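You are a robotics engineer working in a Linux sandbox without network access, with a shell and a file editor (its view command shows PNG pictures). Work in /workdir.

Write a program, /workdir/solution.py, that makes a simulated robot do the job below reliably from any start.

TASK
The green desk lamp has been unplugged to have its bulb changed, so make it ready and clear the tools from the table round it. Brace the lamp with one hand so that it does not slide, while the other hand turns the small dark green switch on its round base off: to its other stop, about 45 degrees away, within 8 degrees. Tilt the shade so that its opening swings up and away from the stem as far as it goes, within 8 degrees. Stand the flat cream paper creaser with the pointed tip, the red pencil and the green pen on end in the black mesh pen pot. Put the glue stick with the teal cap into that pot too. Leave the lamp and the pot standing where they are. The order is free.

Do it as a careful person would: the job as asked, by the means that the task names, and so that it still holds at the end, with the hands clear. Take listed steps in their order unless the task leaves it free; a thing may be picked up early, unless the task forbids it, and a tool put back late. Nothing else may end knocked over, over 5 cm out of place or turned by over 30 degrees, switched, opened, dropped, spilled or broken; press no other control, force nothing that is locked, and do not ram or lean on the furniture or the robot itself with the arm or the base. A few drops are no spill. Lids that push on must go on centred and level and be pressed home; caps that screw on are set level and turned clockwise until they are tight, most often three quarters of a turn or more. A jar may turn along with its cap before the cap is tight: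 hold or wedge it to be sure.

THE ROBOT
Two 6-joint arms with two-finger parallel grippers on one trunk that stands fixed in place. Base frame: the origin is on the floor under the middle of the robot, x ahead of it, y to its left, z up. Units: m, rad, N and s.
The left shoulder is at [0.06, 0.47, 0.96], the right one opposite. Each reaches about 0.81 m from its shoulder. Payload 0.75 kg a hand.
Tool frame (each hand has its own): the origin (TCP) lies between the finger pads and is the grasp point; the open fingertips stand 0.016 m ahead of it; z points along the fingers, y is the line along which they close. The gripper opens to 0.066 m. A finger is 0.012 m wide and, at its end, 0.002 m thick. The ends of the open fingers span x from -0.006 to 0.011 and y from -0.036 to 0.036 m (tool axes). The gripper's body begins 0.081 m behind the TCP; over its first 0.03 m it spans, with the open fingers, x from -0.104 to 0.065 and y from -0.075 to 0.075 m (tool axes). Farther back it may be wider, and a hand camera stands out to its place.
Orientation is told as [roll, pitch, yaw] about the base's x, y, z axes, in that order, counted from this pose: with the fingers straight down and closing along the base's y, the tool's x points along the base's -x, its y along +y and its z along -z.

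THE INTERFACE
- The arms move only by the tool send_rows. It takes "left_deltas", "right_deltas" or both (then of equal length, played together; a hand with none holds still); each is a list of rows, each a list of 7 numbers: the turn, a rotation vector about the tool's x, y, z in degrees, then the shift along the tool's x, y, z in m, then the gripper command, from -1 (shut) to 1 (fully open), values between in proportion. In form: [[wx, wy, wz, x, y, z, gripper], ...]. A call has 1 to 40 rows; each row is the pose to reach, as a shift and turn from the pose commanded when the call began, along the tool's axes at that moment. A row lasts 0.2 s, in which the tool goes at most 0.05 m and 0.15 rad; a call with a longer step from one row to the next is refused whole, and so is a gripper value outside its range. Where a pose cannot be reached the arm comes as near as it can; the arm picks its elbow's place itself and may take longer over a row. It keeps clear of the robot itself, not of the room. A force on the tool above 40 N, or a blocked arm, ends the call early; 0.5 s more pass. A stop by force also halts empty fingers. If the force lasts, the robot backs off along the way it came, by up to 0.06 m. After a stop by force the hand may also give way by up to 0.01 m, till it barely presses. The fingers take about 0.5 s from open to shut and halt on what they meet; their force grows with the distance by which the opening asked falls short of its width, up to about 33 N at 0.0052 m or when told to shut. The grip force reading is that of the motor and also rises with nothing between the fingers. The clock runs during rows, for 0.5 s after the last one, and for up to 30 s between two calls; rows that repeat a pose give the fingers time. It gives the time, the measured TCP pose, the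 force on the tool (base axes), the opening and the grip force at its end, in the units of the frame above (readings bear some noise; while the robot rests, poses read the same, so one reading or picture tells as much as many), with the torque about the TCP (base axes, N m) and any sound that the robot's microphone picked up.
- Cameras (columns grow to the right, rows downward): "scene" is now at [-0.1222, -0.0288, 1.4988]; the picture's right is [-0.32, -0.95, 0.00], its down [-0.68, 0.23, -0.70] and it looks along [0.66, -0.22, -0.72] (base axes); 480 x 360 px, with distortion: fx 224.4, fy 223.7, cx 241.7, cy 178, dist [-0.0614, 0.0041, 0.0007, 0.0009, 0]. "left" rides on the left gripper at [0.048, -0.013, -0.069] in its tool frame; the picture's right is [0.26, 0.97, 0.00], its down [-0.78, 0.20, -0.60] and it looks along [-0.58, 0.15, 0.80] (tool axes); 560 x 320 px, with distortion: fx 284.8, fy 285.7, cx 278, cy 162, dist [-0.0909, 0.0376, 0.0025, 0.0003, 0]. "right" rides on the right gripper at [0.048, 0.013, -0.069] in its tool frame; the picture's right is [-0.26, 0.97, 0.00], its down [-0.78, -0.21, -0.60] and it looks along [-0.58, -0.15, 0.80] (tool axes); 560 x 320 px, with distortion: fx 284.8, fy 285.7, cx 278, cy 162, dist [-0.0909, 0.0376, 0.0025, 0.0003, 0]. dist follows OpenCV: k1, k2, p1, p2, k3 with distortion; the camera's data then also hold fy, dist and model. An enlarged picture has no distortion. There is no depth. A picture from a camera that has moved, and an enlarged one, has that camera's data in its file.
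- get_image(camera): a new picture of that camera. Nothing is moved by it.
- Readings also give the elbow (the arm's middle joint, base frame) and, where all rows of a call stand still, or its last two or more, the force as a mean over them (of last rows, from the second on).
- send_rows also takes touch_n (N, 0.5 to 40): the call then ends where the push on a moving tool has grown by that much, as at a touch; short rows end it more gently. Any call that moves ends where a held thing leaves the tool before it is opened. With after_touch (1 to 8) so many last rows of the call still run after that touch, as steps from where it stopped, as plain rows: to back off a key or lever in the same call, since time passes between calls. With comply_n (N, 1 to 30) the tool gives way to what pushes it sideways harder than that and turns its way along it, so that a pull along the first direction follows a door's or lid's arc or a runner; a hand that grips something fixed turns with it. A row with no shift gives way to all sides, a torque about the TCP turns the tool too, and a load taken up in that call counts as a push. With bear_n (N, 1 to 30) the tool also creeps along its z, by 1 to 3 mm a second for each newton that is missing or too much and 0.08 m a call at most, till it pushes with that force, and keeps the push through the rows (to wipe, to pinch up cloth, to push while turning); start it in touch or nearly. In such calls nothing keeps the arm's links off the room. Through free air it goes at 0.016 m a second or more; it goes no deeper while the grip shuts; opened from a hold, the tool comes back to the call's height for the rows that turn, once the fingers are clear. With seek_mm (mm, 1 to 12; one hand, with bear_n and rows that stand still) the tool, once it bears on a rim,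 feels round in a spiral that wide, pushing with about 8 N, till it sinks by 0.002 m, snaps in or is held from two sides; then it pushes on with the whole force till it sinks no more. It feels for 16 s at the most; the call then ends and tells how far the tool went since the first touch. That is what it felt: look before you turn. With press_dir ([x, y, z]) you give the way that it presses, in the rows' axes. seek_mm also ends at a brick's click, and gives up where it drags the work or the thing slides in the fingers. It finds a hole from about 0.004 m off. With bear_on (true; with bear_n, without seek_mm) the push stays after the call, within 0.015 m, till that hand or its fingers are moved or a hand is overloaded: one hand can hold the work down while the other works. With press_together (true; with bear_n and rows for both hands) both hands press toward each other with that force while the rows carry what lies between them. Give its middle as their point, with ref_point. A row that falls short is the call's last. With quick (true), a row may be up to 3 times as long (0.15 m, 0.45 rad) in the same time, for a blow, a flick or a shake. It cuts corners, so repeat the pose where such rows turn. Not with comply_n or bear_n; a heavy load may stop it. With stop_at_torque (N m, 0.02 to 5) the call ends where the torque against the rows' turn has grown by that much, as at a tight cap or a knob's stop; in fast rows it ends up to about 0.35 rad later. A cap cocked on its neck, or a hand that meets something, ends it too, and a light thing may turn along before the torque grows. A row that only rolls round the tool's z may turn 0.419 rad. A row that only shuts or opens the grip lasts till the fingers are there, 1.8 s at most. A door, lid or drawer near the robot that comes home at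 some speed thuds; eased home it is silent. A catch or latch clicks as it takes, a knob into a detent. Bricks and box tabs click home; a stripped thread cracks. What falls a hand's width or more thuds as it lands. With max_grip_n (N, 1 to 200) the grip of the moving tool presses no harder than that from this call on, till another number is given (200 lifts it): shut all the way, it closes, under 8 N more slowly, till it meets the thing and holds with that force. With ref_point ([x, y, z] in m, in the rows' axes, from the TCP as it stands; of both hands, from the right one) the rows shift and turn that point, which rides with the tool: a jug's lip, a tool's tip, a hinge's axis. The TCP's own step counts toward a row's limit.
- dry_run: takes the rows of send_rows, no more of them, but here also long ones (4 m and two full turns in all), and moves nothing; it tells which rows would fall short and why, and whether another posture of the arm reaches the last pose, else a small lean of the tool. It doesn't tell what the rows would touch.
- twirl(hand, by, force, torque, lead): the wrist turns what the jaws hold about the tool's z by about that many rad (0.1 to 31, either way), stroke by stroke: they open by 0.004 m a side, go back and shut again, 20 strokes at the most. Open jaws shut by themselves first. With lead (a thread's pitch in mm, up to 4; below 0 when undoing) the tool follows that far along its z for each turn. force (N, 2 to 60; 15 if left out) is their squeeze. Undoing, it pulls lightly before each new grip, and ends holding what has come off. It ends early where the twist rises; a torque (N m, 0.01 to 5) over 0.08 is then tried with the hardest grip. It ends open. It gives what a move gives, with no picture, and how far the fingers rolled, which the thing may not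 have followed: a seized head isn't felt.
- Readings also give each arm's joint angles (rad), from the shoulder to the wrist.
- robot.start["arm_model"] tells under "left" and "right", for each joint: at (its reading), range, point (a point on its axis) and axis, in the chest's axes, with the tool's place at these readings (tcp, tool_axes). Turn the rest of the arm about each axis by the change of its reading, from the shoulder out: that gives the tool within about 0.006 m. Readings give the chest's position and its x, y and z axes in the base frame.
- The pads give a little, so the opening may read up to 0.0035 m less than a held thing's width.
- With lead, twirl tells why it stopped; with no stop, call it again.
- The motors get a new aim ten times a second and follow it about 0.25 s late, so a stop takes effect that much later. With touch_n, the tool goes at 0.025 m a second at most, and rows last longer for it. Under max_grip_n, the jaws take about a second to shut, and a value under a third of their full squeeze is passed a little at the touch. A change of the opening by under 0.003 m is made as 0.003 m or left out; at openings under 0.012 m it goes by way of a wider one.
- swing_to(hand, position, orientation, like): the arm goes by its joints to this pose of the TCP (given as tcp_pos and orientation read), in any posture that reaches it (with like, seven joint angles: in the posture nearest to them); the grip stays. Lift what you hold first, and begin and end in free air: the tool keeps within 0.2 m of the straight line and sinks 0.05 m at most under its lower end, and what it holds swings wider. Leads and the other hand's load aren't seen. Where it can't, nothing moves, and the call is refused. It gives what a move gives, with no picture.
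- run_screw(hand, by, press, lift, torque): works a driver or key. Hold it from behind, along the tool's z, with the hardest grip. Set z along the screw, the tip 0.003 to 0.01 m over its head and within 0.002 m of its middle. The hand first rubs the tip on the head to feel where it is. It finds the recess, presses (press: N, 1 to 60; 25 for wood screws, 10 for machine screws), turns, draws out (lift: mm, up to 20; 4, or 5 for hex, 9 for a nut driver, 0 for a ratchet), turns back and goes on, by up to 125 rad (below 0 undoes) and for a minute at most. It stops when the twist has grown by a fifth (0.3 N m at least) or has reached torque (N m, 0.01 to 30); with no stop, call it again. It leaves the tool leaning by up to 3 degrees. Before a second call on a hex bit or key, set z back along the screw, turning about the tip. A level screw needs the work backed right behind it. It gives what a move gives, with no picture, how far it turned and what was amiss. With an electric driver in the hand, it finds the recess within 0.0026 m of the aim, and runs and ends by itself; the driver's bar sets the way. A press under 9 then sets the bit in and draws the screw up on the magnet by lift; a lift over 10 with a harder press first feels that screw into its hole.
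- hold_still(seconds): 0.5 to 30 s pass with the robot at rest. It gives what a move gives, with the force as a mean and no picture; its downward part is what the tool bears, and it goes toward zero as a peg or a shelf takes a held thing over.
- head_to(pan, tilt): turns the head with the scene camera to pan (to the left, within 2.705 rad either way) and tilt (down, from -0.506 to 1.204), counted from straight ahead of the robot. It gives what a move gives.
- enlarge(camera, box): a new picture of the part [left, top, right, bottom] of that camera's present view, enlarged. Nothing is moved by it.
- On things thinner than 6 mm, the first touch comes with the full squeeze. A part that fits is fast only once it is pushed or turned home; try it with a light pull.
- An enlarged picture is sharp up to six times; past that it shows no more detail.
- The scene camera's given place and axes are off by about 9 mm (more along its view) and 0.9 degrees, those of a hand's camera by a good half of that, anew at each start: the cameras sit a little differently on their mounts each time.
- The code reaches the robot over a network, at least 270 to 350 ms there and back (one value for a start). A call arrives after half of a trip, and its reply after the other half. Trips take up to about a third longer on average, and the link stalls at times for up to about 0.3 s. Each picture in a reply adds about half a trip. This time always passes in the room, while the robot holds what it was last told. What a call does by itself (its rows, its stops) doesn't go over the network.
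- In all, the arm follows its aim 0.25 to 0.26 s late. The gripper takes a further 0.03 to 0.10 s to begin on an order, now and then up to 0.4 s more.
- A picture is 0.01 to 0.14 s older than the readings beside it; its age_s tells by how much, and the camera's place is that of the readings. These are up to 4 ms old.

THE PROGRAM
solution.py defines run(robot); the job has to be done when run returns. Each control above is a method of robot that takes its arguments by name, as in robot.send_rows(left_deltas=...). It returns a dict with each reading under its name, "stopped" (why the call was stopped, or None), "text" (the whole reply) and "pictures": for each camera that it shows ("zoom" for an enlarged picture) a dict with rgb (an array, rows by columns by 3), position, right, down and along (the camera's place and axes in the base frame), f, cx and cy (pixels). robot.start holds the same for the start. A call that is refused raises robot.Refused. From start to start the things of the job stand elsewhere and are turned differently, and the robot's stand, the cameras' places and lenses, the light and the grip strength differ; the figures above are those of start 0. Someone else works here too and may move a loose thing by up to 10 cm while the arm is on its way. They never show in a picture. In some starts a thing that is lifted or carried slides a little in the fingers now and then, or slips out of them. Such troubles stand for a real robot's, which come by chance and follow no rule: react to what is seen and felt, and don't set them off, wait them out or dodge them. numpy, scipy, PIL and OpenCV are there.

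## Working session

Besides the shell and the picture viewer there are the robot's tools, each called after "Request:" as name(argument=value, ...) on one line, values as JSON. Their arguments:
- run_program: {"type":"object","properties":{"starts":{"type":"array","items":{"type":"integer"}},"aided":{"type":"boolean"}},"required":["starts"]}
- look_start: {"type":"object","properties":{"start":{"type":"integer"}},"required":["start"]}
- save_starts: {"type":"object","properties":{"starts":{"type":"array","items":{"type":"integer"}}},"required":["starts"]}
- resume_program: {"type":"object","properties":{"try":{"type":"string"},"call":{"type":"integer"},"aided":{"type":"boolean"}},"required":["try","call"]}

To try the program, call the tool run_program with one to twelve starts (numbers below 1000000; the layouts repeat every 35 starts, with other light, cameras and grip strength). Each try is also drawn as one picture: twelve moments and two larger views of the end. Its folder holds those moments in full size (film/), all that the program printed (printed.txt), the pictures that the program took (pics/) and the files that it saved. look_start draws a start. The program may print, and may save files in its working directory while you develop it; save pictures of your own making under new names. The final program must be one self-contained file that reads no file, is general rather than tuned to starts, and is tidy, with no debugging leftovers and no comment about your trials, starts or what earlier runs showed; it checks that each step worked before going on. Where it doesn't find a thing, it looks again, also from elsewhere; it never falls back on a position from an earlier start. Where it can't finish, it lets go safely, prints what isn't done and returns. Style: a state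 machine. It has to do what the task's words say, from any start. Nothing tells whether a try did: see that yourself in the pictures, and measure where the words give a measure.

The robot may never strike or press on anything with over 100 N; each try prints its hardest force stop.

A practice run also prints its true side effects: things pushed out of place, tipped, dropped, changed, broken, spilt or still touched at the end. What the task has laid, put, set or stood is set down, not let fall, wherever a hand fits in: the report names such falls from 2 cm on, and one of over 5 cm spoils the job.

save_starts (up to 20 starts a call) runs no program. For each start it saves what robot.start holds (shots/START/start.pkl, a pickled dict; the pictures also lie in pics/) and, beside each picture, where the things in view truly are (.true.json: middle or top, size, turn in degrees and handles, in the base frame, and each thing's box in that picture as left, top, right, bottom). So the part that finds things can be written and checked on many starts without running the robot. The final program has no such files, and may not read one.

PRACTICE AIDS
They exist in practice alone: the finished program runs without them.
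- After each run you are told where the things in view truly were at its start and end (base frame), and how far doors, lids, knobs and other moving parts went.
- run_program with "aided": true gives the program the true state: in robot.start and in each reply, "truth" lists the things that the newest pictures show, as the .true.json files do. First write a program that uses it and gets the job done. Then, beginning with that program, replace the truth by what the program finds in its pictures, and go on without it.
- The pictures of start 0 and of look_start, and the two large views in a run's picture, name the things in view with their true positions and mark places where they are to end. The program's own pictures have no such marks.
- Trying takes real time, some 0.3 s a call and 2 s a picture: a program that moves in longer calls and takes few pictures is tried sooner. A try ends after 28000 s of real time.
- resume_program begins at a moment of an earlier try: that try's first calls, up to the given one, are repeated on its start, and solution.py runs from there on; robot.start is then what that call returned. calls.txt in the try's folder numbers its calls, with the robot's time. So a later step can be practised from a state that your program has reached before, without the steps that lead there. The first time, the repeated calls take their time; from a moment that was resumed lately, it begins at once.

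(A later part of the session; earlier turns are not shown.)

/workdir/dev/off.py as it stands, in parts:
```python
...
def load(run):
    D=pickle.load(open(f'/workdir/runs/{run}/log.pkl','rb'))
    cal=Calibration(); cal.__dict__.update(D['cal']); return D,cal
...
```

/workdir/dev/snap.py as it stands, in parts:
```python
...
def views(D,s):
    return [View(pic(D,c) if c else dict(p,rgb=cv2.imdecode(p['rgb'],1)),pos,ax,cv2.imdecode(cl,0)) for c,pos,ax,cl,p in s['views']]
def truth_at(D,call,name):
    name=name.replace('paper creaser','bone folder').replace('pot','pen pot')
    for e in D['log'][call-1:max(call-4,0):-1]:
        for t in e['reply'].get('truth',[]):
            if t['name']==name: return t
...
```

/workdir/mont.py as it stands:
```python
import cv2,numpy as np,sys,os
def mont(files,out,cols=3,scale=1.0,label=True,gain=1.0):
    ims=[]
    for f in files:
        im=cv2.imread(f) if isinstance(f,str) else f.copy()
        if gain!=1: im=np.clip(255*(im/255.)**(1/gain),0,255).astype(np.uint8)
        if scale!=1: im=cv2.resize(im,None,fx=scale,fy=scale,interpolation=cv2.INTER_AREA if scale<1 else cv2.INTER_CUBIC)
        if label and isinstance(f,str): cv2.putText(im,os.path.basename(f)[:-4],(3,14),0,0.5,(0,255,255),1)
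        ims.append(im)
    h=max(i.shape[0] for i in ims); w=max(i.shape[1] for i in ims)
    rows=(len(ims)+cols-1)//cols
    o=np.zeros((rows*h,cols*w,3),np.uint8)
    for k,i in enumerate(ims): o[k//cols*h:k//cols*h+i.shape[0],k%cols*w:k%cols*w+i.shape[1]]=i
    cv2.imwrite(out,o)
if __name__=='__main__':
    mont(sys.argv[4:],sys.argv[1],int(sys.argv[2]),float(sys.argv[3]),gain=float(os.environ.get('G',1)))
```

```bash
cd /workdir && cat dev/off.py && grep -v '^#[0-9]*     [lr] ' runs/011_start0/notes.txt | cut -c1-170 | head -150
```

```text
import sys,glob,pickle,time; sys.path.insert(0,'/workdir')
from mont import mont
exec('\n'.join(open(f).read() for f in sorted(glob.glob('/workdir/src/[1-9]*.py'))))
np.set_printoptions(precision=3,suppress=True,linewidth=200)
def load(run):
    D=pickle.load(open(f'/workdir/runs/{run}/log.pkl','rb'))
    cal=Calibration(); cal.__dict__.update(D['cal']); return D,cal
def rq(e,h): return np.delete(np.array(e['state'][h+'_joint angles']),2)
def hand_pics(D):
    for k,e in enumerate(D['log']):
        if e['control']=='get_image' and e['kw']['camera'] in SIDES: h=e['kw']['camera']; yield k,e,h,e['reply']['pictures'][h]
def recal(run,verbose=True):
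    """replay calibration offline"""
    D,old=load(run); cal=Calibration(); cal.mount=old.mount
    T=TableMap([cal.scene_view(t) for t in D['tiles']]); done=set(); V=[]; prev=None; msg=[]
    for k,e,h,p in hand_pics(D):
        s=SIDES[h]; q=rq(e,h)
        if s not in done: cal.fit_fingertips(s,[p]); done.add(s)
        if prev is not None and np.abs(q-prev).max()<1e-3: continue
        prev=q
        clear=View(p,*cal.camera_in_tool(s)).hide(finger_solids(e['state'][h+'_opening'])).clear
        b=forward(s,q+cal.joint_errors(s,q))[0]
        ok=cal.register(s,q,p,clear,T,D['overview']); a=forward(s,q+cal.joint_errors(s,q))[0]
        msg.append(f"{h[0]}:{length(a-b)*1000:.1f}" if ok else h[0]+':FAIL'); V.append((s,q,p,clear,cal.play[s].copy(),ok))
    if verbose: print(run,' '.join(msg))
    return D,cal,[View(p,*cal.hand_pose(s,q,None,pl),c) for s,q,p,c,pl,ok in V]
def cached():
    C=pickle.load(open('/workdir/dev/recal.pkl','rb'))
    for r,(c,V) in C.items():
        D,cal=load(r); cal.__dict__.update(c)
        yield r,D,cal,[View(*v) for v in V]
def truth0(D):
    T={t['name']:t for t in D['start']['truth']}
    for e in D['log'][:14]:
        for t in e['reply'].get('truth',[]): T.setdefault(t['name'],t)
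    for k,t in D['truth'].items(): T.setdefault(k,t)
    return T
def draw(view,outline,origin,axes,im=None,col=(255,0,255),k=1):
    im=cv2.resize(view.rgb[...,::-1].copy(),None,fx=k,fy=k,interpolation=cv2.INTER_CUBIC) if im is None else im
    p,t,o=(outline[:,j:j+3]@axes.T for j in(0,3,6)); p=p+origin; r=unit(p-view.position)
    a=unit(np.cross(t,r)+o-r*(o*r).sum(-1,keepdims=True)+1e-9)
    for u in view.project(p+a*outline[:,9:10]): cv2.circle(im,tuple(np.round(((u+.5)*k-.5)*16).clip(-1e6,1e6).astype(int).tolist()),14,col,-1,cv2.LINE_AA,4)
    return im
def crop(im,view,p,size,out=240,k=1):
    u=(view.project(np.array(p))+.5)*k-.5; s=size*view.focal[0]*k/max((p-view.position)@view.axes[:,2],.01)
    return cv2.warpAffine(im,np.float32([[2*s/out,0,u[0]-s],[0,2*s/out,u[1]-s]]),(out,out),flags=cv2.INTER_LINEAR|cv2.WARP_INVERSE_MAP)
def zooms(D,cal): return [cal.scene_view(e['reply']['pictures']['zoom']) for e in D['log'] if e['control']=='enlarge']
def drawlamp(v,L,k=1):
    im=draw(v,L.BODY,*L.frame(),k=k)
    for p in L.OUTLINES: draw(v,L.OUTLINES[p],*L.part_frame(p),im,k=k)
    return im
def showclutter(M,C):
    h=(C.taken*np.arange(1,C.taken.shape[2]+1)).max(2)*5; h=cv2.resize(h.astype(np.float32),M.rgb.shape[1::-1],interpolation=cv2.INTER_NEAREST)
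    im=(M.rgb[...,::-1]*.6).astype(np.uint8); col=cv2.applyColorMap((h*1.5).clip(0,255).astype(np.uint8),cv2.COLORMAP_JET); im[h>0]=col[h>0]
    return im[::-1,::-1][60:660,100:-50]
#0 == calibrate None t0 cpu0
#16   pot True [415,137,750] [0.356 1.   ] T[440,140,799] y108 t0
#17   measure shade True 35.27 0.10
#18   table glue stick c0.90 s1.00 [389,-17,798] [0. 0. 1.]  T[411,-14,798] y170 t0
#18   inpot glue stick c0.06 s1.00 [408,152,802] [-0.13 -0.03  0.99]  T[411,-14,798] y170 t0
#18   table pen c0.87 s1.00 [332,-73,755] [-1.    0.09  0.  ]  T[353,-69,755] y175 t0
#18   inpot pen c0.15 s1.00 [442,129,821] [0.19 0.28 0.94]  T[353,-69,755] y175 t0
#18   table paper creaser c0.97 s1.00 [499,-175,752] [-0.96  0.29  0.  ]  T[522,-172,752] y163 t0
#18   inpot paper creaser c0.12 s1.00 [428,123,831] [0.4  0.15 0.91]  T[522,-172,752] y163 t0
#18   table pencil c0.95 s1.00 [298,108,754] [-0.39  0.92  0.  ]  T[321,111,754] y112 t0
#18   inpot pencil c0.04 s1.00 [429,153,837] [ 0.21 -0.15 -0.97]  T[321,111,754] y112 t0
#21   look 1 True [-10,-6,5]
#23   look 1 True [3,4,-4]
#25   look 1 True [0,0,-1]
#29   look -1 True [-5,-7,1]
#31   look -1 True [0,-2,-2]
#34   look -1 True [-1,1,-1]
#38   lamp True [523,-33] -90.49 T[530,-30,939] y-90 t0
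#38   pot True [432,136,750] [0.268 2.76 ] T[440,140,799] y108 t0
#39   measure shade True 35.88 0.10
#40   table glue stick c0.90 s1.00 [405,-17,798] [0. 0. 1.]  T[411,-14,798] y170 t0
#40   table pen c0.86 s1.00 [349,-73,755] [-1.    0.09  0.  ]  T[353,-69,755] y175 t0
#40   table paper creaser c0.96 s1.00 [517,-174,752] [-0.96  0.29  0.  ]  T[522,-172,752] y163 t0
#40   table pencil c0.97 s1.00 [315,108,754] [-0.39  0.92  0.  ]  T[321,111,754] y112 t0
#40 == choose None t90 cpu25
#40 == reach glue stick t90 cpu25
#40   grasp l az-28 t15 4.27  [-6,0,43]
#44   look 1 True [1,1,3]
#45   near glue stick c0.65 s2.95 [404,-16,798] [0. 0. 1.] [-0.001  0.001 -0.022] T[411,-14,798] y170 t0
#45 == take glue stick t112 cpu26
#50   look 1 True [0,0,-1]
#51   grip glue stick c0.69 s1.08 [407,-15,839] [-0.05  0.01  1.  ] [-0.004 -0.001  0.015  0.054  0.006] T[411,-14,855] y170 t1
#51 == aim glue stick t124 cpu28
#51   insert l az-118 t12 2.58 [5,8,9] [0. 0. 1.]
#54   look 1 True [0,0,0]
#55   grip glue stick c0.64 s1.11 [437,148,931] [-0.1  -0.09  0.99] [ 0.002  0.001 -0.006 -0.12   0.059] T[441,148,940] y81 t3
#55   pot True [432,138,750] [0.237 1.87 ] T[440,140,799] y108 t0
#55   insert l az-123 t19 2.10 [-5,-8,9] [0. 0. 1.]
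#57   look 1 True [0,0,-1]
#58   grip glue stick c0.61 s1.11 [430,131,929] [-0.04  0.01  1.  ] [ 0.    -0.    -0.001 -0.004  0.037] T[432,132,938] y85 t6
#58   pot True [431,138,750] [0.207 1.65 ] T[440,140,799] y108 t0
#58 == insert glue stick t148 cpu33
#64 == check_pot glue stick t167 cpu33
#68   look 1 True [0,0,1]
#71   lamp True [526,-32] -89.38 T[530,-30,939] y-90 t0
#71   pot True [432,137,750] [0.263 2.   ] T[440,140,799] y108 t0
#72   measure shade True 35.69 0.10
#73   table glue stick c0.58 s1.00 [419,125,798] [0. 0. 1.]  T[421,126,802] y92 t0
#73   inpot glue stick c0.62 s2.00 [416,127,802] [-0.01 -0.08  1.  ]  T[421,126,802] y92 t0
#73   table pen c0.88 s1.00 [350,-72,755] [-1.    0.09  0.  ]  T[353,-69,755] y175 t0
#73   table paper creaser c0.95 s1.00 [518,-173,752] [-0.96  0.29  0.  ]  T[522,-172,752] y163 t0
#73   table pencil c0.96 s1.00 [316,109,754] [-0.39  0.92  0.  ]  T[321,111,754] y112 t0
#73 == choose glue stick t187 cpu38
#73 == brace switch t187 cpu38
#73   push l az-45 t15 1.10 [0. 0.] brace r az72 t70 2.29 [527,-33,834]
#76   look -1 False [0,0,0]
#77   lamp True [524,-32] -91.51 T[530,-30,939] y-90 t0
#77   offset [-1,3,3]
#81 == push switch t217 cpu41
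#84   look 1 True [0,0,-1]
#85   lamp True [525,-32] -91.72 T[530,-30,939] y-90 t0
#85   offset [0,0,1]
#96 == check_part switch t260 cpu42
#97   look 1 True [0,0,0]
#98   lamp True [524,-32] -87.59 T[530,-30,939] y-90 t0
#98   offset [-2,2,-2]
#98   measure switch True 6.61 -0.00
#99 == review switch t269 cpu43
#104   lamp True [526,-33] -87.90 T[530,-30,939] y-90 t0
#104   pot True [432,137,750] [0.365 1.   ] T[440,140,799] y108 t0
#105   measure shade True 36.68 0.50
#106   table glue stick c0.58 s1.00 [418,125,798] [0. 0. 1.]  T[421,126,802] y92 t0
#106   inpot glue stick c0.62 s1.00 [438,128,799] [-0.39 -0.06  0.92]  T[421,126,802] y92 t0
#106   table pen c0.88 s1.00 [350,-72,755] [-1.    0.09  0.  ]  T[353,-69,755] y175 t0
#106   table paper creaser c0.95 s1.00 [518,-174,752] [-0.96  0.29  0.  ]  T[522,-172,752] y163 t0
#106   table pencil c0.97 s1.00 [316,109,754] [-0.39  0.92  0.  ]  T[321,111,754] y112 t0
#106 == choose switch t282 cpu46
#106 == brace switch t282 cpu46
#106   push l az15 t45 2.07 [0. 0.] brace r az72 t70 2.29 [527,-33,834]
#109   look -1 False [0,0,0]
#110   lamp True [524,-33] -88.10 T[530,-30,939] y-90 t0
#110   offset [-2,4,1]
#112 == push switch t306 cpu49
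#116   look 1 True [0,-1,1]
#117   lamp True [523,-32] -89.26 T[529,-30,939] y-90 t0
#117   offset [0,-1,1]
#126 == check_part switch t343 cpu50
#127   look 1 True [0,0,0]
#128   lamp True [522,-30] -88.34 T[528,-29,939] y-89 t0
#128   offset [0,0,1]
#128   measure switch True 4.54 -0.00
#130 == review switch t357 cpu52
#135   lamp True [524,-30] -87.49 T[528,-29,939] y-89 t0
#135   pot True [432,137,750] [0.372 1.   ] T[440,140,799] y108 t0
#136   measure shade True 36.98 1.10
#137   table glue stick c0.57 s1.00 [418,125,798] [ 0. -0.  1.]  T[421,126,802] y92 t0
#137   inpot glue stick c0.64 s1.00 [438,129,799] [-0.39 -0.06  0.92]  T[421,126,802] y92 t0
#137   table pen c0.87 s1.00 [349,-72,755] [-1.    0.09  0.  ]  T[353,-69,755] y175 t0
#137   table paper creaser c0.95 s1.00 [518,-173,752] [-0.96  0.29  0.  ]  T[522,-172,752] y163 t0
#137   table pencil c0.96 s1.00 [316,109,754] [-0.39  0.92  0.  ]  T[321,111,754] y112 t0
#137 == choose switch t370 cpu55
#137 == brace switch t370 cpu55
#137   push l az15 t45 2.10 [0. 0.] brace r az72 t70 2.29 [525,-31,834]
#140   look -1 False [0,0,0]
#141   lamp True [521,-30] -88.67 T[528,-29,939] y-89 t0
#141   offset [-1,1,4]
#143 == push switch t395 cpu58
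#147   look 1 False [0,0,0]
#148   lamp True [521,-30] -88.64 T[528,-29,939] y-89 t0
#148   offset [0,0,0]
#158 == check_part switch t433 cpu59
#159   look 1 True [1,2,-2]
#160   lamp True [519,-27] -87.82 T[526,-28,939] y-89 t0
#160   offset [0,1,-1]
#160   measure switch True 5.36 -0.00
#162 == review switch t447 cpu60
#167   lamp True [521,-27] -86.56 T[526,-28,939] y-89 t0
#167   pot True [431,139,750] [0.376 1.   ] T[440,140,799] y108 t0
#168   measure shade True 37.50 1.50
#169   table glue stick c0.58 s1.00 [417,127,798] [0. 0. 1.]  T[421,126,802] y92 t0
#169   inpot glue stick c0.62 s1.00 [437,130,799] [-0.39 -0.06  0.92]  T[421,126,802] y92 t0
#169   table pen c0.88 s1.00 [349,-70,755] [-1.    0.09  0.  ]  T[353,-69,755] y175 t0
#169   table paper creaser c0.95 s1.00 [517,-171,752] [-0.96  0.29  0.  ]  T[522,-172,752] y163 t0
#169   table pencil c0.97 s1.00 [315,110,754] [-0.39  0.92  0.  ]  T[321,111,754] y112 t0
#169 == choose switch t460 cpu63
#169 == brace shade t460 cpu63
#169   push r az105 t105 0.72 [0.015 0.   ] brace l az-72 t90 4.37 [534,-26,958]
#172   look 1 False [0,0,0]
#173   lamp True [521,-28] -86.25 T[526,-28,939] y-89 t0
#173   offset [1,0,-3]
#175 == push shade t487 cpu67
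#178   look -1 False [0,0,0]
#179   lamp True [521,-28] -86.79 T[526,-28,939] y-89 t0
#179   offset [-3,1,0]
#190 == check_part shade t535 cpu68
#191   look -1 False [0,0,0]
#192   measure shade True 5.92 -34.90
#193 == review shade t544 cpu69
#198   lamp True [521,-29] -88.03 T[526,-30,939] y-90 t0
#198   pot True [431,139,750] [0.375 1.   ] T[440,140,799] y108 t0
#199   measure shade True 3.23 -33.70
#200   table glue stick c0.58 s1.00 [417,127,798] [0. 0. 1.]  T[421,126,802] y92 t0
#200   inpot glue stick c0.63 s1.00 [437,130,799] [-0.39 -0.06  0.92]  T[421,126,802] y92 t0
#200   table pen c0.88 s1.00 [349,-70,755] [-1.    0.09  0.  ]  T[353,-69,755] y175 t0
#200   table paper creaser c0.95 s1.00 [517,-171,752] [-0.96  0.29  0.  ]  T[522,-172,752] y163 t0
#200   table pencil c0.97 s1.00 [315,111,754] [-0.39  0.92  0.  ]  T[321,111,754] y112 t0
#200 == choose shade t559 cpu72
#200 == reach pen t559 cpu72
#200   grasp r az51 t0 3.27  [42,0,11]
#203   look -1 True [0,-1,0]
```

```bash
cd /workdir && grep -v '^#[0-9]*     [lr] ' runs/011_start0/notes.txt | grep -v -e ' lamp True' -e 'measure shade' -e 'look -\?1 True' | cut -c1-150 | sed -n '112,260p'
```

```text
#210 == aim pen t589 cpu76
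#210   insert r az49 t107 0.19 [-5,-8,9] [0.    0.159 0.987]
#213   look -1 False [0,0,0]
#214   grip pen c0.49 s1.25 [419,156,978] [-0.43 -0.51 -0.74] [-0.016 -0.003  0.03   0.622  0.045] T[440,165,957] y22 t107
#214   pot False [431,139,750] [0.249 0.36 ] T[440,140,799] y108 t0
#214 !! the pot is not to be seen
#214 == recover pen t603 cpu78
#215 == put_down pen t607 cpu78
#219   grip pen c0.53 s1.22 [320,-99,816] [ 0.45 -0.85  0.28] [0.005 0.002 0.007 0.281 0.001] T[332,-106,801] y-55 t69
#222 == review pen t638 cpu81
#226   pot True [431,139,750] [0.376 1.   ] T[440,140,799] y108 t0
#228   table glue stick c0.58 s1.00 [417,127,798] [0. 0. 1.]  T[421,126,802] y92 t0
#228   inpot glue stick c0.64 s1.00 [437,130,799] [-0.39 -0.06  0.92]  T[421,126,802] y92 t0
#228   table pen c0.74 s1.00 [331,-119,755] [ 0.54 -0.84  0.  ]  T[336,-118,756] y-58 t72
#228   table paper creaser c0.95 s1.00 [518,-171,752] [-0.96  0.29  0.  ]  T[522,-172,752] y163 t0
#228   table pencil c0.96 s1.00 [315,110,754] [-0.39  0.92  0.  ]  T[321,111,754] y112 t0
#228 == choose pen t649 cpu84
#228 == reach pen t649 cpu84
#228   grasp r az123 t30 4.27  [-35,0,36]
#232   near pen c0.03 s3.00 [336,-114,755] [ 0.53 -0.85  0.  ] [ 0.005  0.005 -0.011] T[393,-44,755] y-44 t162
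#232 !! the pen is not where it was
#232 == recover pen t666 cpu87
#233 == review pen t670 cpu87
#236   pot True [431,139,750] [0.375 1.   ] T[440,140,799] y108 t0
#238   table glue stick c0.59 s1.00 [417,126,798] [ 0. -0.  1.]  T[421,126,802] y92 t0
#238   inpot glue stick c0.63 s1.00 [436,130,799] [-0.38 -0.06  0.92]  T[421,126,802] y92 t0
#238   table pen c0.84 s1.00 [387,-46,755] [ 0.72 -0.7   0.  ]  T[393,-44,755] y-44 t162
#238   table paper creaser c0.95 s1.00 [517,-171,752] [-0.96  0.29  0.  ]  T[522,-172,752] y163 t0
#238   table pencil c0.95 s1.00 [315,110,754] [-0.39  0.92  0.  ]  T[321,111,754] y112 t0
#238 == choose pen t677 cpu91
#238 == reach pen t677 cpu91
#238   grasp l az-44 t15 4.65  [-33,0,22]
#243   near pen c0.66 s2.25 [387,-46,755] [ 0.72 -0.7   0.  ] [-0.001  0.     0.002] T[393,-44,755] y-44 t162
#243 == take pen t701 cpu95
#252   grip pen c0.55 s1.22 [368,-26,782] [ 0.52 -0.43 -0.74] [ 0.014 -0.001  0.002  0.838  0.056] T[393,-44,817] y-44 t170
#252 == aim pen t719 cpu96
#252   insert l az-6 t27 2.14 [0,18,9] [0. 0. 1.]
#256   grip pen c0.63 s1.22 [446,150,960] [ 0.26 -0.1  -0.96] [0.005 0.    0.001 0.264 0.041] T[400,164,961] y166 t136
#256   pot True [429,139,750] [0.29 1.43] T[440,140,799] y108 t0
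#256   insert l az1 t20 1.54 [9,16,9] [-0.138  0.08   0.987]
#259   grip pen c0.49 s1.41 [409,172,952] [ 0.1  -0.05 -0.99] [ 0.    -0.002 -0.005 -0.045 -0.032] T[365,173,956] y178 t143
#259   pot True [429,139,750] [0.261 1.87 ] T[440,140,799] y108 t0
#259   insert l az-18 t15 1.34 [-18,0,9] [0.    0.159 0.987]
#262   grip pen c0.44 s1.56 [409,170,940] [-0.01 -0.15 -0.99] [-0.002  0.001  0.006 -0.002 -0.002] T[367,169,956] y-173 t147
#262   pot True [430,139,750] [0.275 1.68 ] T[440,140,799] y108 t0
#262 == insert pen t745 cpu104
#268 == check_pot pen t764 cpu104
#275   pot True [430,139,750] [0.255 2.   ] T[440,140,799] y108 t0
#277   table glue stick c0.59 s1.00 [416,127,798] [ 0. -0.  1.]  T[421,126,802] y92 t0
#277   inpot glue stick c0.63 s2.00 [414,129,802] [-0.01 -0.08  1.  ]  T[421,126,802] y92 t0
#277   table pen c0.79 s1.00 [368,165,755] [-0.81 -0.59  0.  ]  T[374,165,756] y-144 t72
#277   inpot pen c0.15 s2.00 [424,120,817] [-0.46 -0.11  0.88]  T[374,165,756] y-144 t72
#277   table paper creaser c0.95 s1.00 [517,-171,752] [-0.96  0.29  0.  ]  T[522,-172,752] y163 t0
#277   table pencil c0.97 s1.00 [305,106,754] [-0.45  0.89  0.  ]  T[312,106,754] y117 t36
#277 == choose pen t786 cpu109
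#277 == reach paper creaser t786 cpu109
#277   grasp r az-150 t0 3.99  [-41,0,14]
#282   near paper creaser c0.82 s2.74 [516,-171,752] [-0.96  0.29  0.  ] [-0.     0.    -0.001] T[522,-172,752] y163 t0
#282 == take paper creaser t807 cpu113
#288   grip paper creaser c0.88 s1.11 [514,-168,808] [-0.96  0.28  0.05] [-0.002 -0.001  0.005 -0.051  0.009] T[522,-170,811] y164 t0
#288 == aim paper creaser t819 cpu114
#288   insert r az44 t90 1.48 [0,18,9] [ 0.138 -0.08   0.987]
#291   look -1 False [0,0,0]
#292   grip paper creaser c0.51 s0.89 [457,138,962] [-0.1   0.13 -0.99] [ 0.     0.    -0.005  0.051 -0.007] T[465,137,962] y129 t91
#292   pot True [429,139,750] [0.327 0.89 ] T[440,140,799] y108 t0
#292 == insert paper creaser t838 cpu116
#299 == check_pot paper creaser t860 cpu116
#306   pot True [430,139,750] [0.255 2.   ] T[440,140,799] y107 t0
#308   table glue stick c0.63 s1.00 [417,127,798] [0. 0. 1.]  T[421,126,802] y92 t0
#308   inpot glue stick c0.59 s2.00 [414,127,802] [ 0.   -0.02  1.  ]  T[421,126,802] y92 t0
#308   table pen c0.79 s1.00 [368,165,755] [-0.8  -0.59  0.  ]  T[374,165,756] y-144 t72
#308   table paper creaser c0.32 s1.00 [662,509,752] [0.96 0.27 0.  ]  T[444,128,827] y89 t114
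#308   inpot paper creaser c0.41 s2.00 [437,129,827] [ 0.01  0.5  -0.86]  T[444,128,827] y89 t114
#308   table pencil c0.96 s1.00 [305,106,754] [-0.45  0.89  0.  ]  T[312,106,754] y117 t36
#308 == choose paper creaser t886 cpu122
#308 == reach pencil t886 cpu122
#308   grasp l az-57 t0 4.31  [-54,0,12]
#312   near pencil c0.92 s2.94 [305,106,754] [-0.45  0.89  0.  ] [-0.    -0.     0.002] T[312,106,754] y117 t36
#312 == take pencil t904 cpu125
#318   grip pencil c0.97 s0.68 [307,106,813] [-0.44  0.9  -0.05] [-0.     0.001  0.003 -0.049  0.014] T[313,106,814] y117 t42
#318 == aim pencil t916 cpu126
#318   insert l az-119 t85 1.85 [-9,16,9] [-0.138 -0.08   0.987]
#321   look 1 False [0,0,0]
#322   grip pencil c0.86 s0.88 [390,139,961] [-0.1  -0.05  0.99] [-0.001  0.002 -0.002  0.049 -0.022] T[400,140,961] y-156 t84
#322   pot True [430,139,750] [0.369 1.   ] T[440,140,799] y107 t0
#322 == insert pencil t929 cpu129
#327 == check_pot pencil t946 cpu129
#334   pot True [430,139,750] [0.251 2.   ] T[440,140,799] y107 t0
#336   table glue stick c0.49 s1.00 [495,144,762] [-0.98 -0.18  0.  ]  T[421,126,802] y92 t0
#336   inpot glue stick c0.46 s2.00 [414,127,802] [ 0.01 -0.02  1.  ]  T[421,126,802] y92 t0
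#336   table pen c0.79 s1.00 [369,165,755] [-0.81 -0.59  0.  ]  T[374,165,756] y-144 t72
#336   table paper creaser c0.31 s1.00 [662,509,752] [0.96 0.27 0.  ]  T[444,128,827] y89 t115
#336   inpot paper creaser c0.41 s2.00 [437,128,827] [ 0.02  0.5  -0.86]  T[444,128,827] y89 t115
#336   table pencil c0.22 s1.00 [480,156,754] [ 0.99 -0.12  0.  ]  T[415,141,832] y-148 t68
#336   inpot pencil c0.66 s2.00 [408,141,831] [-0.38 -0.24  0.89]  T[415,141,832] y-148 t68
#336 == choose pencil t966 cpu134
#336 == brace switch t966 cpu134
#336   push r az30 t60 2.15 [0. 0.] brace l az-72 t60 1.44 [534,-27,953]
#340   offset [0,1,4]
#345 == push switch t998 cpu137
#350   offset [0,1,0]
#359 == check_part switch t1038 cpu139
#361   offset [0,1,0]
#361   measure switch True 4.46 -0.00
#363 == review switch t1055 cpu140
#368   pot True [430,139,750] [0.369 1.   ] T[440,140,799] y107 t0
#370   table glue stick c0.47 s1.00 [496,144,762] [-0.98 -0.2   0.  ]  T[421,126,802] y92 t0
#370   inpot glue stick c0.46 s1.00 [433,132,797] [ 0.44  0.08 -0.9 ]  T[421,126,802] y92 t0
#370   table pen c0.79 s1.00 [369,166,755] [-0.8  -0.59  0.  ]  T[374,165,756] y-144 t72
#370   table paper creaser c0.31 s1.00 [662,511,752] [0.96 0.27 0.  ]  T[444,128,827] y89 t115
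#370   inpot paper creaser c0.27 s1.00 [442,123,826] [ 0.01 -0.53  0.85]  T[444,128,827] y89 t115
#370   table pencil c0.22 s1.00 [490,155,754] [ 0.98 -0.18  0.  ]  T[415,141,832] y-148 t68
#370   inpot pencil c0.57 s1.00 [406,142,830] [-0.39 -0.24  0.89]  T[415,141,832] y-148 t68
#370 == choose switch t1068 cpu143
#370 == reach pen t1068 cpu143
#370   grasp l az37 t15 4.12  [48,0,24]
#375   near pen c0.58 s0.84 [371,160,755] [-0.81 -0.58  0.  ] [ 0.002 -0.005 -0.019] T[374,165,756] y-144 t72
#375 == take pen t1088 cpu147
#383   grip pen c0.65 s0.88 [360,153,784] [-0.28 -0.13  0.95] [ 0.024 -0.001 -0.005 -1.261 -0.087] T[373,164,816] y-144 t72
#383 == aim pen t1105 cpu148
#383   insert l az40 t5 1.31 [-5,8,9] [0. 0. 1.]
#387   grip pen c0.35 s1.88 [426,143,967] [-0.02 -0.05  1.  ] [ 0.005 -0.001 -0.017 -0.046  0.025] T[434,127,976] y97 t76
#387   pot True [431,138,750] [0.333 1.23 ] T[440,140,799] y107 t0
#387   insert l az1 t2 1.12 [-9,-16,9] [0. 0. 1.]
#390   grip pen c0.40 s1.84 [423,126,950] [ 0.03 -0.2   0.98] [ 0.003 -0.001 -0.004 -0.195 -0.019] T[429,108,961] y94 t75
#390   pot True [432,139,750] [0.263 1.51 ] T[440,140,799] y107 t0
#390   insert l az-40 t3 1.12 [-16,-9,9] [ 0.    -0.159  0.987]
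#393   grip pen c0.41 s1.84 [416,98,950] [ 0.01 -0.16  0.99] [ 0.    -0.    -0.003  0.002 -0.009] T[419,81,960] y87 t75
#393   pot True [432,138,750] [0.251 1.73 ] T[440,140,799] y107 t0
#393 == insert pen t1129 cpu154
#399 == check_pot pen t1148 cpu154
#406   pot True [432,138,750] [0.234 2.   ] T[440,140,799] y108 t0
#408   table glue stick c0.68 s1.00 [419,126,798] [0. 0. 1.]  T[421,126,802] y92 t0
#408   inpot glue stick c0.61 s2.00 [415,126,802] [-0.01 -0.02  1.  ]  T[421,126,802] y92 t0
#408   table pen c0.86 s1.00 [377,134,755] [-0.49  0.87  0.  ]  T[381,134,756] y118 t144
#408   inpot pen c0.21 s2.00 [409,131,822] [ 0.13 -0.23 -0.96]  T[381,134,756] y118 t144
#408   table paper creaser c0.27 s1.00 [611,417,752] [ 0.26 -0.97  0.  ]  T[446,129,827] y89 t109
#408   inpot paper creaser c0.37 s2.00 [440,131,828] [ 0.01  0.49 -0.87]  T[446,129,827] y89 t109
#408   table pencil c0.65 s1.00 [513,210,754] [-0.59 -0.81  0.  ]  T[432,155,826] y102 t78
#408   inpot pencil c0.47 s2.00 [427,155,826] [-0.13  0.54  0.83]  T[432,155,826] y102 t78
#408 == choose pen t1167 cpu160
#408 == reach pencil t1167 cpu160
#408   grasp l az-126 t15 3.24  [-36,0,24]
#412   near pencil c0.23 s2.94 [512,209,754] [-0.59 -0.81  0.  ] [-0.001 -0.001  0.006] T[432,155,826] y102 t78
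#412 !! the pencil is not where it was
#412 == recover pencil t1186 cpu163
#413 == review pencil t1190 cpu163
#416   pot True [432,138,750] [0.377 1.   ] T[440,140,799] y108 t0
#418   table glue stick c0.68 s1.00 [418,126,798] [ 0. -0.  1.]  T[421,126,802] y92 t0
```

```bash
cd /workdir/dev && cat > s1.py <<'E'
from snap import *
import sys
ims=[]
for r,call in [('011_start0',51),('011_start0',252),('011_start0',383),('011_start0',288),('011_start0',318),('011_start0',214)]:
    D,cal=load(r); s=[s for s in D['snap'] if s['call']==call and s['kind']=='grip'][0]
    v=views(D,s)[1]
    im=(255*(v.rgb[...,::-1]/255.)**.6).astype(np.uint8).copy()
    cs,_=cv2.findContours((v.clear==0).astype(np.uint8),cv2.RETR_LIST,cv2.CHAIN_APPROX_NONE)
    cv2.drawContours(im,cs,-1,(0,255,255),1)
    ims.append(im)
mont(ims,'/workdir/v/a.png',2)
E
rm -f ../v/a.png; python3 s1.py
```

```text
(no output)
```

View /workdir/v/a.png

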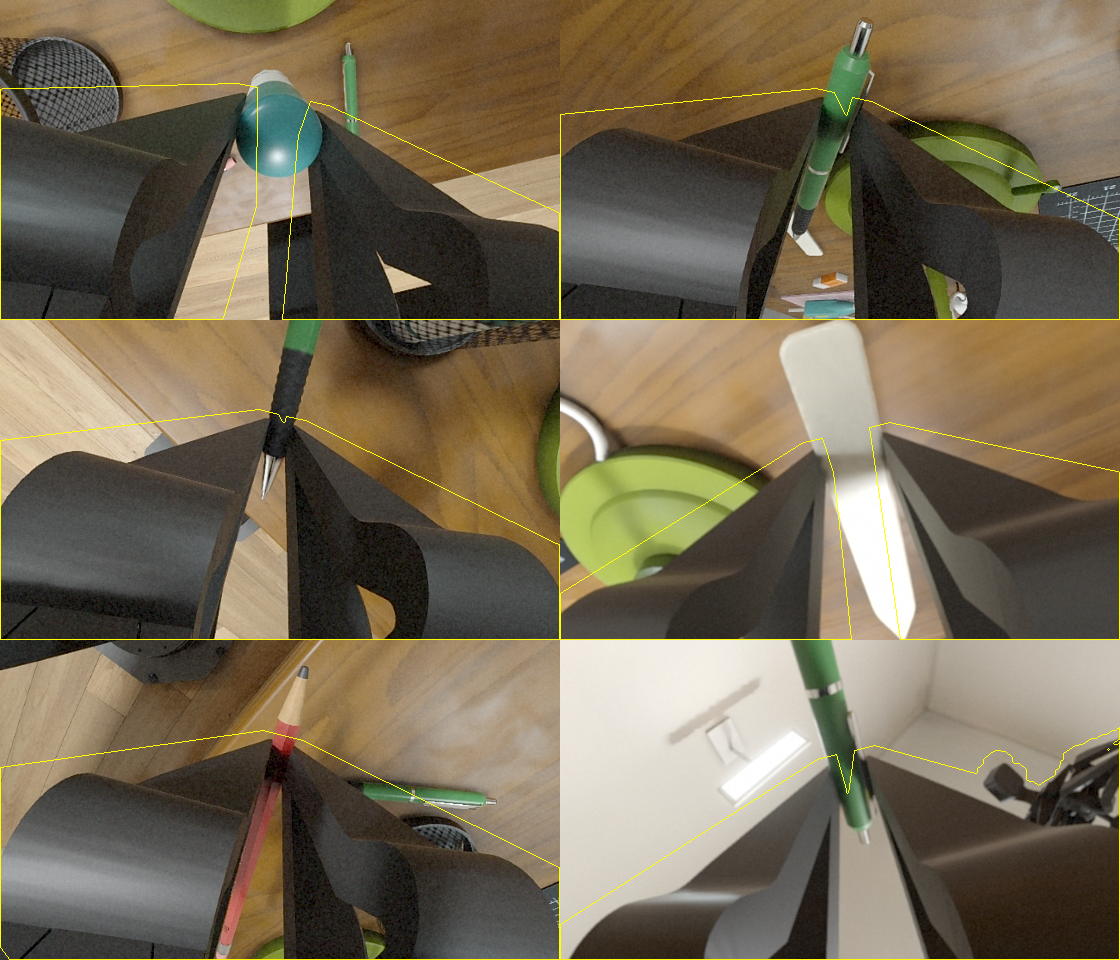

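```bash
cd /workdir/dev && cat > s2.py <<'E'
from snap import *
for r in ['011_start0','011_start2','011_start3']:
    D,cal=load(r)
    print(r)
    for s in D['snap']:
        if s['kind']!='grip': continue
        tcp,axes,grip=s['args']
        t=truth_at(D,s['call'],s['name'])
        print(s['call'],s['name'], (np.array(t['centre'])-tcp)@axes*1000 if t else None, 'prior',grip[0]*1000, grip[1][:,0], 'op',[round(D['log'][s['call']-1]['state'][h+'_opening'],4) for h in ('left','right')])
print(t)
E
python3 s2.py; ls /workdir/runs; cat /workdir/runs/011_start2/*.txt | grep -i -e slid -e slip | head
```

```text
011_start0
51 glue stick [-0.663 -4.262 43.44 ] prior [-5.817 -0.    42.773] [ 0.259 -0.    -0.966] op [0.0234, 0.066]
55 glue stick [-11.256  -5.47   41.36 ] prior [-7.87  -1.103 58.242] [ 0.206  0.006 -0.979] op [0.0234, 0.066]
58 glue stick [-10.088  -5.362  40.355] prior [-11.212  -2.572  50.705] [ 0.321  0.066 -0.945] op [0.0234, 0.066]
210 pen [38.936  2.08  13.042] prior [41.5  0.  11. ] [1. 0. 0.] op [0.0242, 0.0109]
214 pen [52.781 -5.853 15.123] prior [57.012  0.362  0.974] [ 0.912  0.025 -0.408] op [0.0242, 0.0109]
219 pen [46.44  -4.177  0.174] prior [25.287 -0.395  1.842] [ 0.502  0.067 -0.862] op [0.0242, 0.0086]
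252 pen [-36.907   4.955  22.321] prior [-32.914   0.     21.921] [-0.966  0.     0.259] op [0.0112, 0.0367]
256 pen [-25.373  -1.994  25.237] prior [ 1.682  0.684 47.82 ] [-0.453  0.05   0.89 ] op [0.0112, 0.0367]
259 pen [-24.638  -1.235  24.492] prior [16.06   1.972 48.313] [-0.204  0.09   0.975] op [0.0112, 0.0367]
262 pen [-24.502  -0.059  23.29 ] prior [14.728 -1.138 43.586] [-0.248  0.058  0.967] op [0.0112, 0.0367]
288 paper creaser [-35.451  -0.898  13.769] prior [-41.5   0.   13.5] [-1.  0.  0.] op [0.0658, 0.0208]
292 paper creaser [-42.18    6.559  18.605] prior [-43.553  -0.106  16.442] [-0.999  0.009 -0.051] op [0.0658, 0.0208]
318 pencil [-58.036   5.668  11.54 ] prior [-54.5  -0.   12.3] [1. 0. 0.] op [0.0055, 0.0359]
322 pencil [-56.49   -4.551   7.513] prior [-54.784   0.248  12.749] [0.999 0.014 0.049] op [0.0055, 0.0359]
383 pen [53.432  0.106 25.989] prior [47.642  0.    23.991] [-0.966  0.    -0.259] op [0.0078, 0.0]
387 pen [47.869 -6.626 26.681] prior [28.487  2.036 52.209] [-0.045 -0.065 -0.997] op [0.0078, 0.0]
390 pen [47.896 -6.384 26.593] prior [31.82   0.173 36.044] [ 0.001 -0.04  -0.999] op [0.0078, 0.0]
393 pen [47.45  -5.597 25.548] prior [29.924 -0.729 37.314] [ 0.194 -0.059 -0.979] op [0.0078, 0.0]
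441 pen [-41.184   5.163  22.638] prior [-40.642  -0.     23.991] [ 0.966  0.    -0.259] op [0.0081, 0.0]
444 pen [-36.634  -2.881  27.174] prior [-39.046  -1.304  20.288] [ 0.978 -0.01  -0.208] op [0.0081, 0.0]
453 pen [-45.629  -1.221  23.278] prior [-39.046  -1.304  20.288] [ 0.978 -0.01  -0.208] op [0.0081, 0.0]
473 pen [-30.914   0.379  20.562] prior [-32.914   0.     21.921] [-0.966  0.     0.259] op [0.0114, 0.0]
477 pen [-37.191  -3.174  20.604] prior [-38.801  -0.423  21.619] [-0.998  0.014  0.064] op [0.0114, 0.0]
480 pen [-36.376  -4.684  20.588] prior [-37.789   4.603  23.108] [-0.969  0.088  0.232] op [0.0114, 0.0]
011_start2
54 glue stick [-12.235   0.259  39.204] prior [-14.5    -0.     39.177] [ 0.5    0.    -0.866] op [0.066, 0.0235]
58 glue stick [-13.488  -0.245  38.694] prior [-13.01   -0.474  31.523] [ 0.553  0.049 -0.832] op [0.066, 0.0232]
196 pen [-40.38    0.475  28.09 ] prior [-42.574   0.     24.509] [-0.966  0.     0.259] op [0.0108, 0.0]
200 pen [-39.808  -1.892  26.555] prior [-41.103   1.819  29.389] [-0.963 -0.004  0.269] op [0.0108, 0.0]
234 paper creaser [-37.216  -0.934  14.218] prior [-38.5  -0.   13.5] [1. 0. 0.] op [0.066, 0.0207]
237 paper creaser [-36.644  -1.713  14.876] prior [-36.202   0.756  13.705] [ 1.    -0.004  0.008] op [0.066, 0.0207]
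278 pencil [-51.611   1.847  30.689] prior [-51.896  -0.     28.353] [ 0.966  0.    -0.259] op [0.0055, 0.0359]
282 pencil [-50.72   -0.793  29.94 ] prior [-51.976   2.381  33.129] [ 0.965 -0.011 -0.263] op [0.0053, 0.0359]
011_start3
49 glue stick [11.559 -1.538 43.491] prior [12.817 -0.    42.773] [-0.259  0.    -0.966] op [0.0234, 0.066]
52 glue stick [12.223  5.349 42.053] prior [19.071  0.732 67.374] [-0.174 -0.038 -0.984] op [0.0234, 0.066]
55 glue stick [ 8.793  4.031 40.711] prior [12.418  4.602 71.576] [-0.058 -0.098 -0.993] op [0.0234, 0.066]
59 glue stick [17.853  4.797 42.335] prior [13.272  4.507 73.097] [-0.104 -0.095 -0.99 ] op [0.0234, 0.066]
80 glue stick [42.324  6.803 19.496] prior [38.5    0.    19.471] [-0.966  0.    -0.259] op [0.0237, 0.066]
83 glue stick [42.178  5.705 19.49 ] prior [25.956  0.118 50.84 ] [-0.076 -0.006 -0.997] op [0.0237, 0.066]
203 pen [48.581 -0.244 12.122] prior [49.5  0.  11. ] [-1.  0.  0.] op [0.0078, 0.0]
206 pen [52.722  4.895 12.688] prior [51.245  0.138 11.838] [-1.    -0.011  0.016] op [0.0078, 0.0]
232 paper creaser [-56.094   2.069  13.913] prior [-56.5   0.   13.5] [-1.  0.  0.] op [0.0657, 0.0207]
236 paper creaser [-57.73   -2.464  14.199] prior [-57.324  -1.387  12.711] [-1.    -0.012 -0.013] op [0.0657, 0.0207]
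256 paper creaser [-35.829   3.275  15.341] prior [-38.5  -0.   13.5] [1. 0. 0.] op [0.0207, 0.0357]
260 paper creaser [-35.754  -2.573  18.091] prior [-36.926  -0.156  13.867] [1.    0.002 0.004] op [0.0207, 0.0357]
285 pencil [59.642  4.612 13.434] prior [59.5  0.  12.3] [1. 0. 0.] op [0.0063, 0.0357]
288 pencil [61.019  4.131 14.109] prior [61.565 -0.014 11.583] [ 1.    -0.002 -0.023] op [0.006, 0.0357]
291 pencil [60.604  4.409 15.282] prior [74.082  3.01  12.735] [ 0.998  0.059 -0.016] op [0.006, 0.0357]
{'name': 'pencil', 'centre': [0.498, 0.21, 0.973], 'size': [0.172, 0.008, 0.008], 'yaw': 115.0, 'tilt': 82, 'foot_top_z': [0.887, 1.059]}
003_start3
004_start2
005_start2
005_start5
006_start0
006_start3
006_start6
007_start11
007_start15
007_start26
007_start27
007_start30
007_start4
008_start3
009_start3
010_start0
010_start11
010_start3
011_start0
011_start2
011_start3
```

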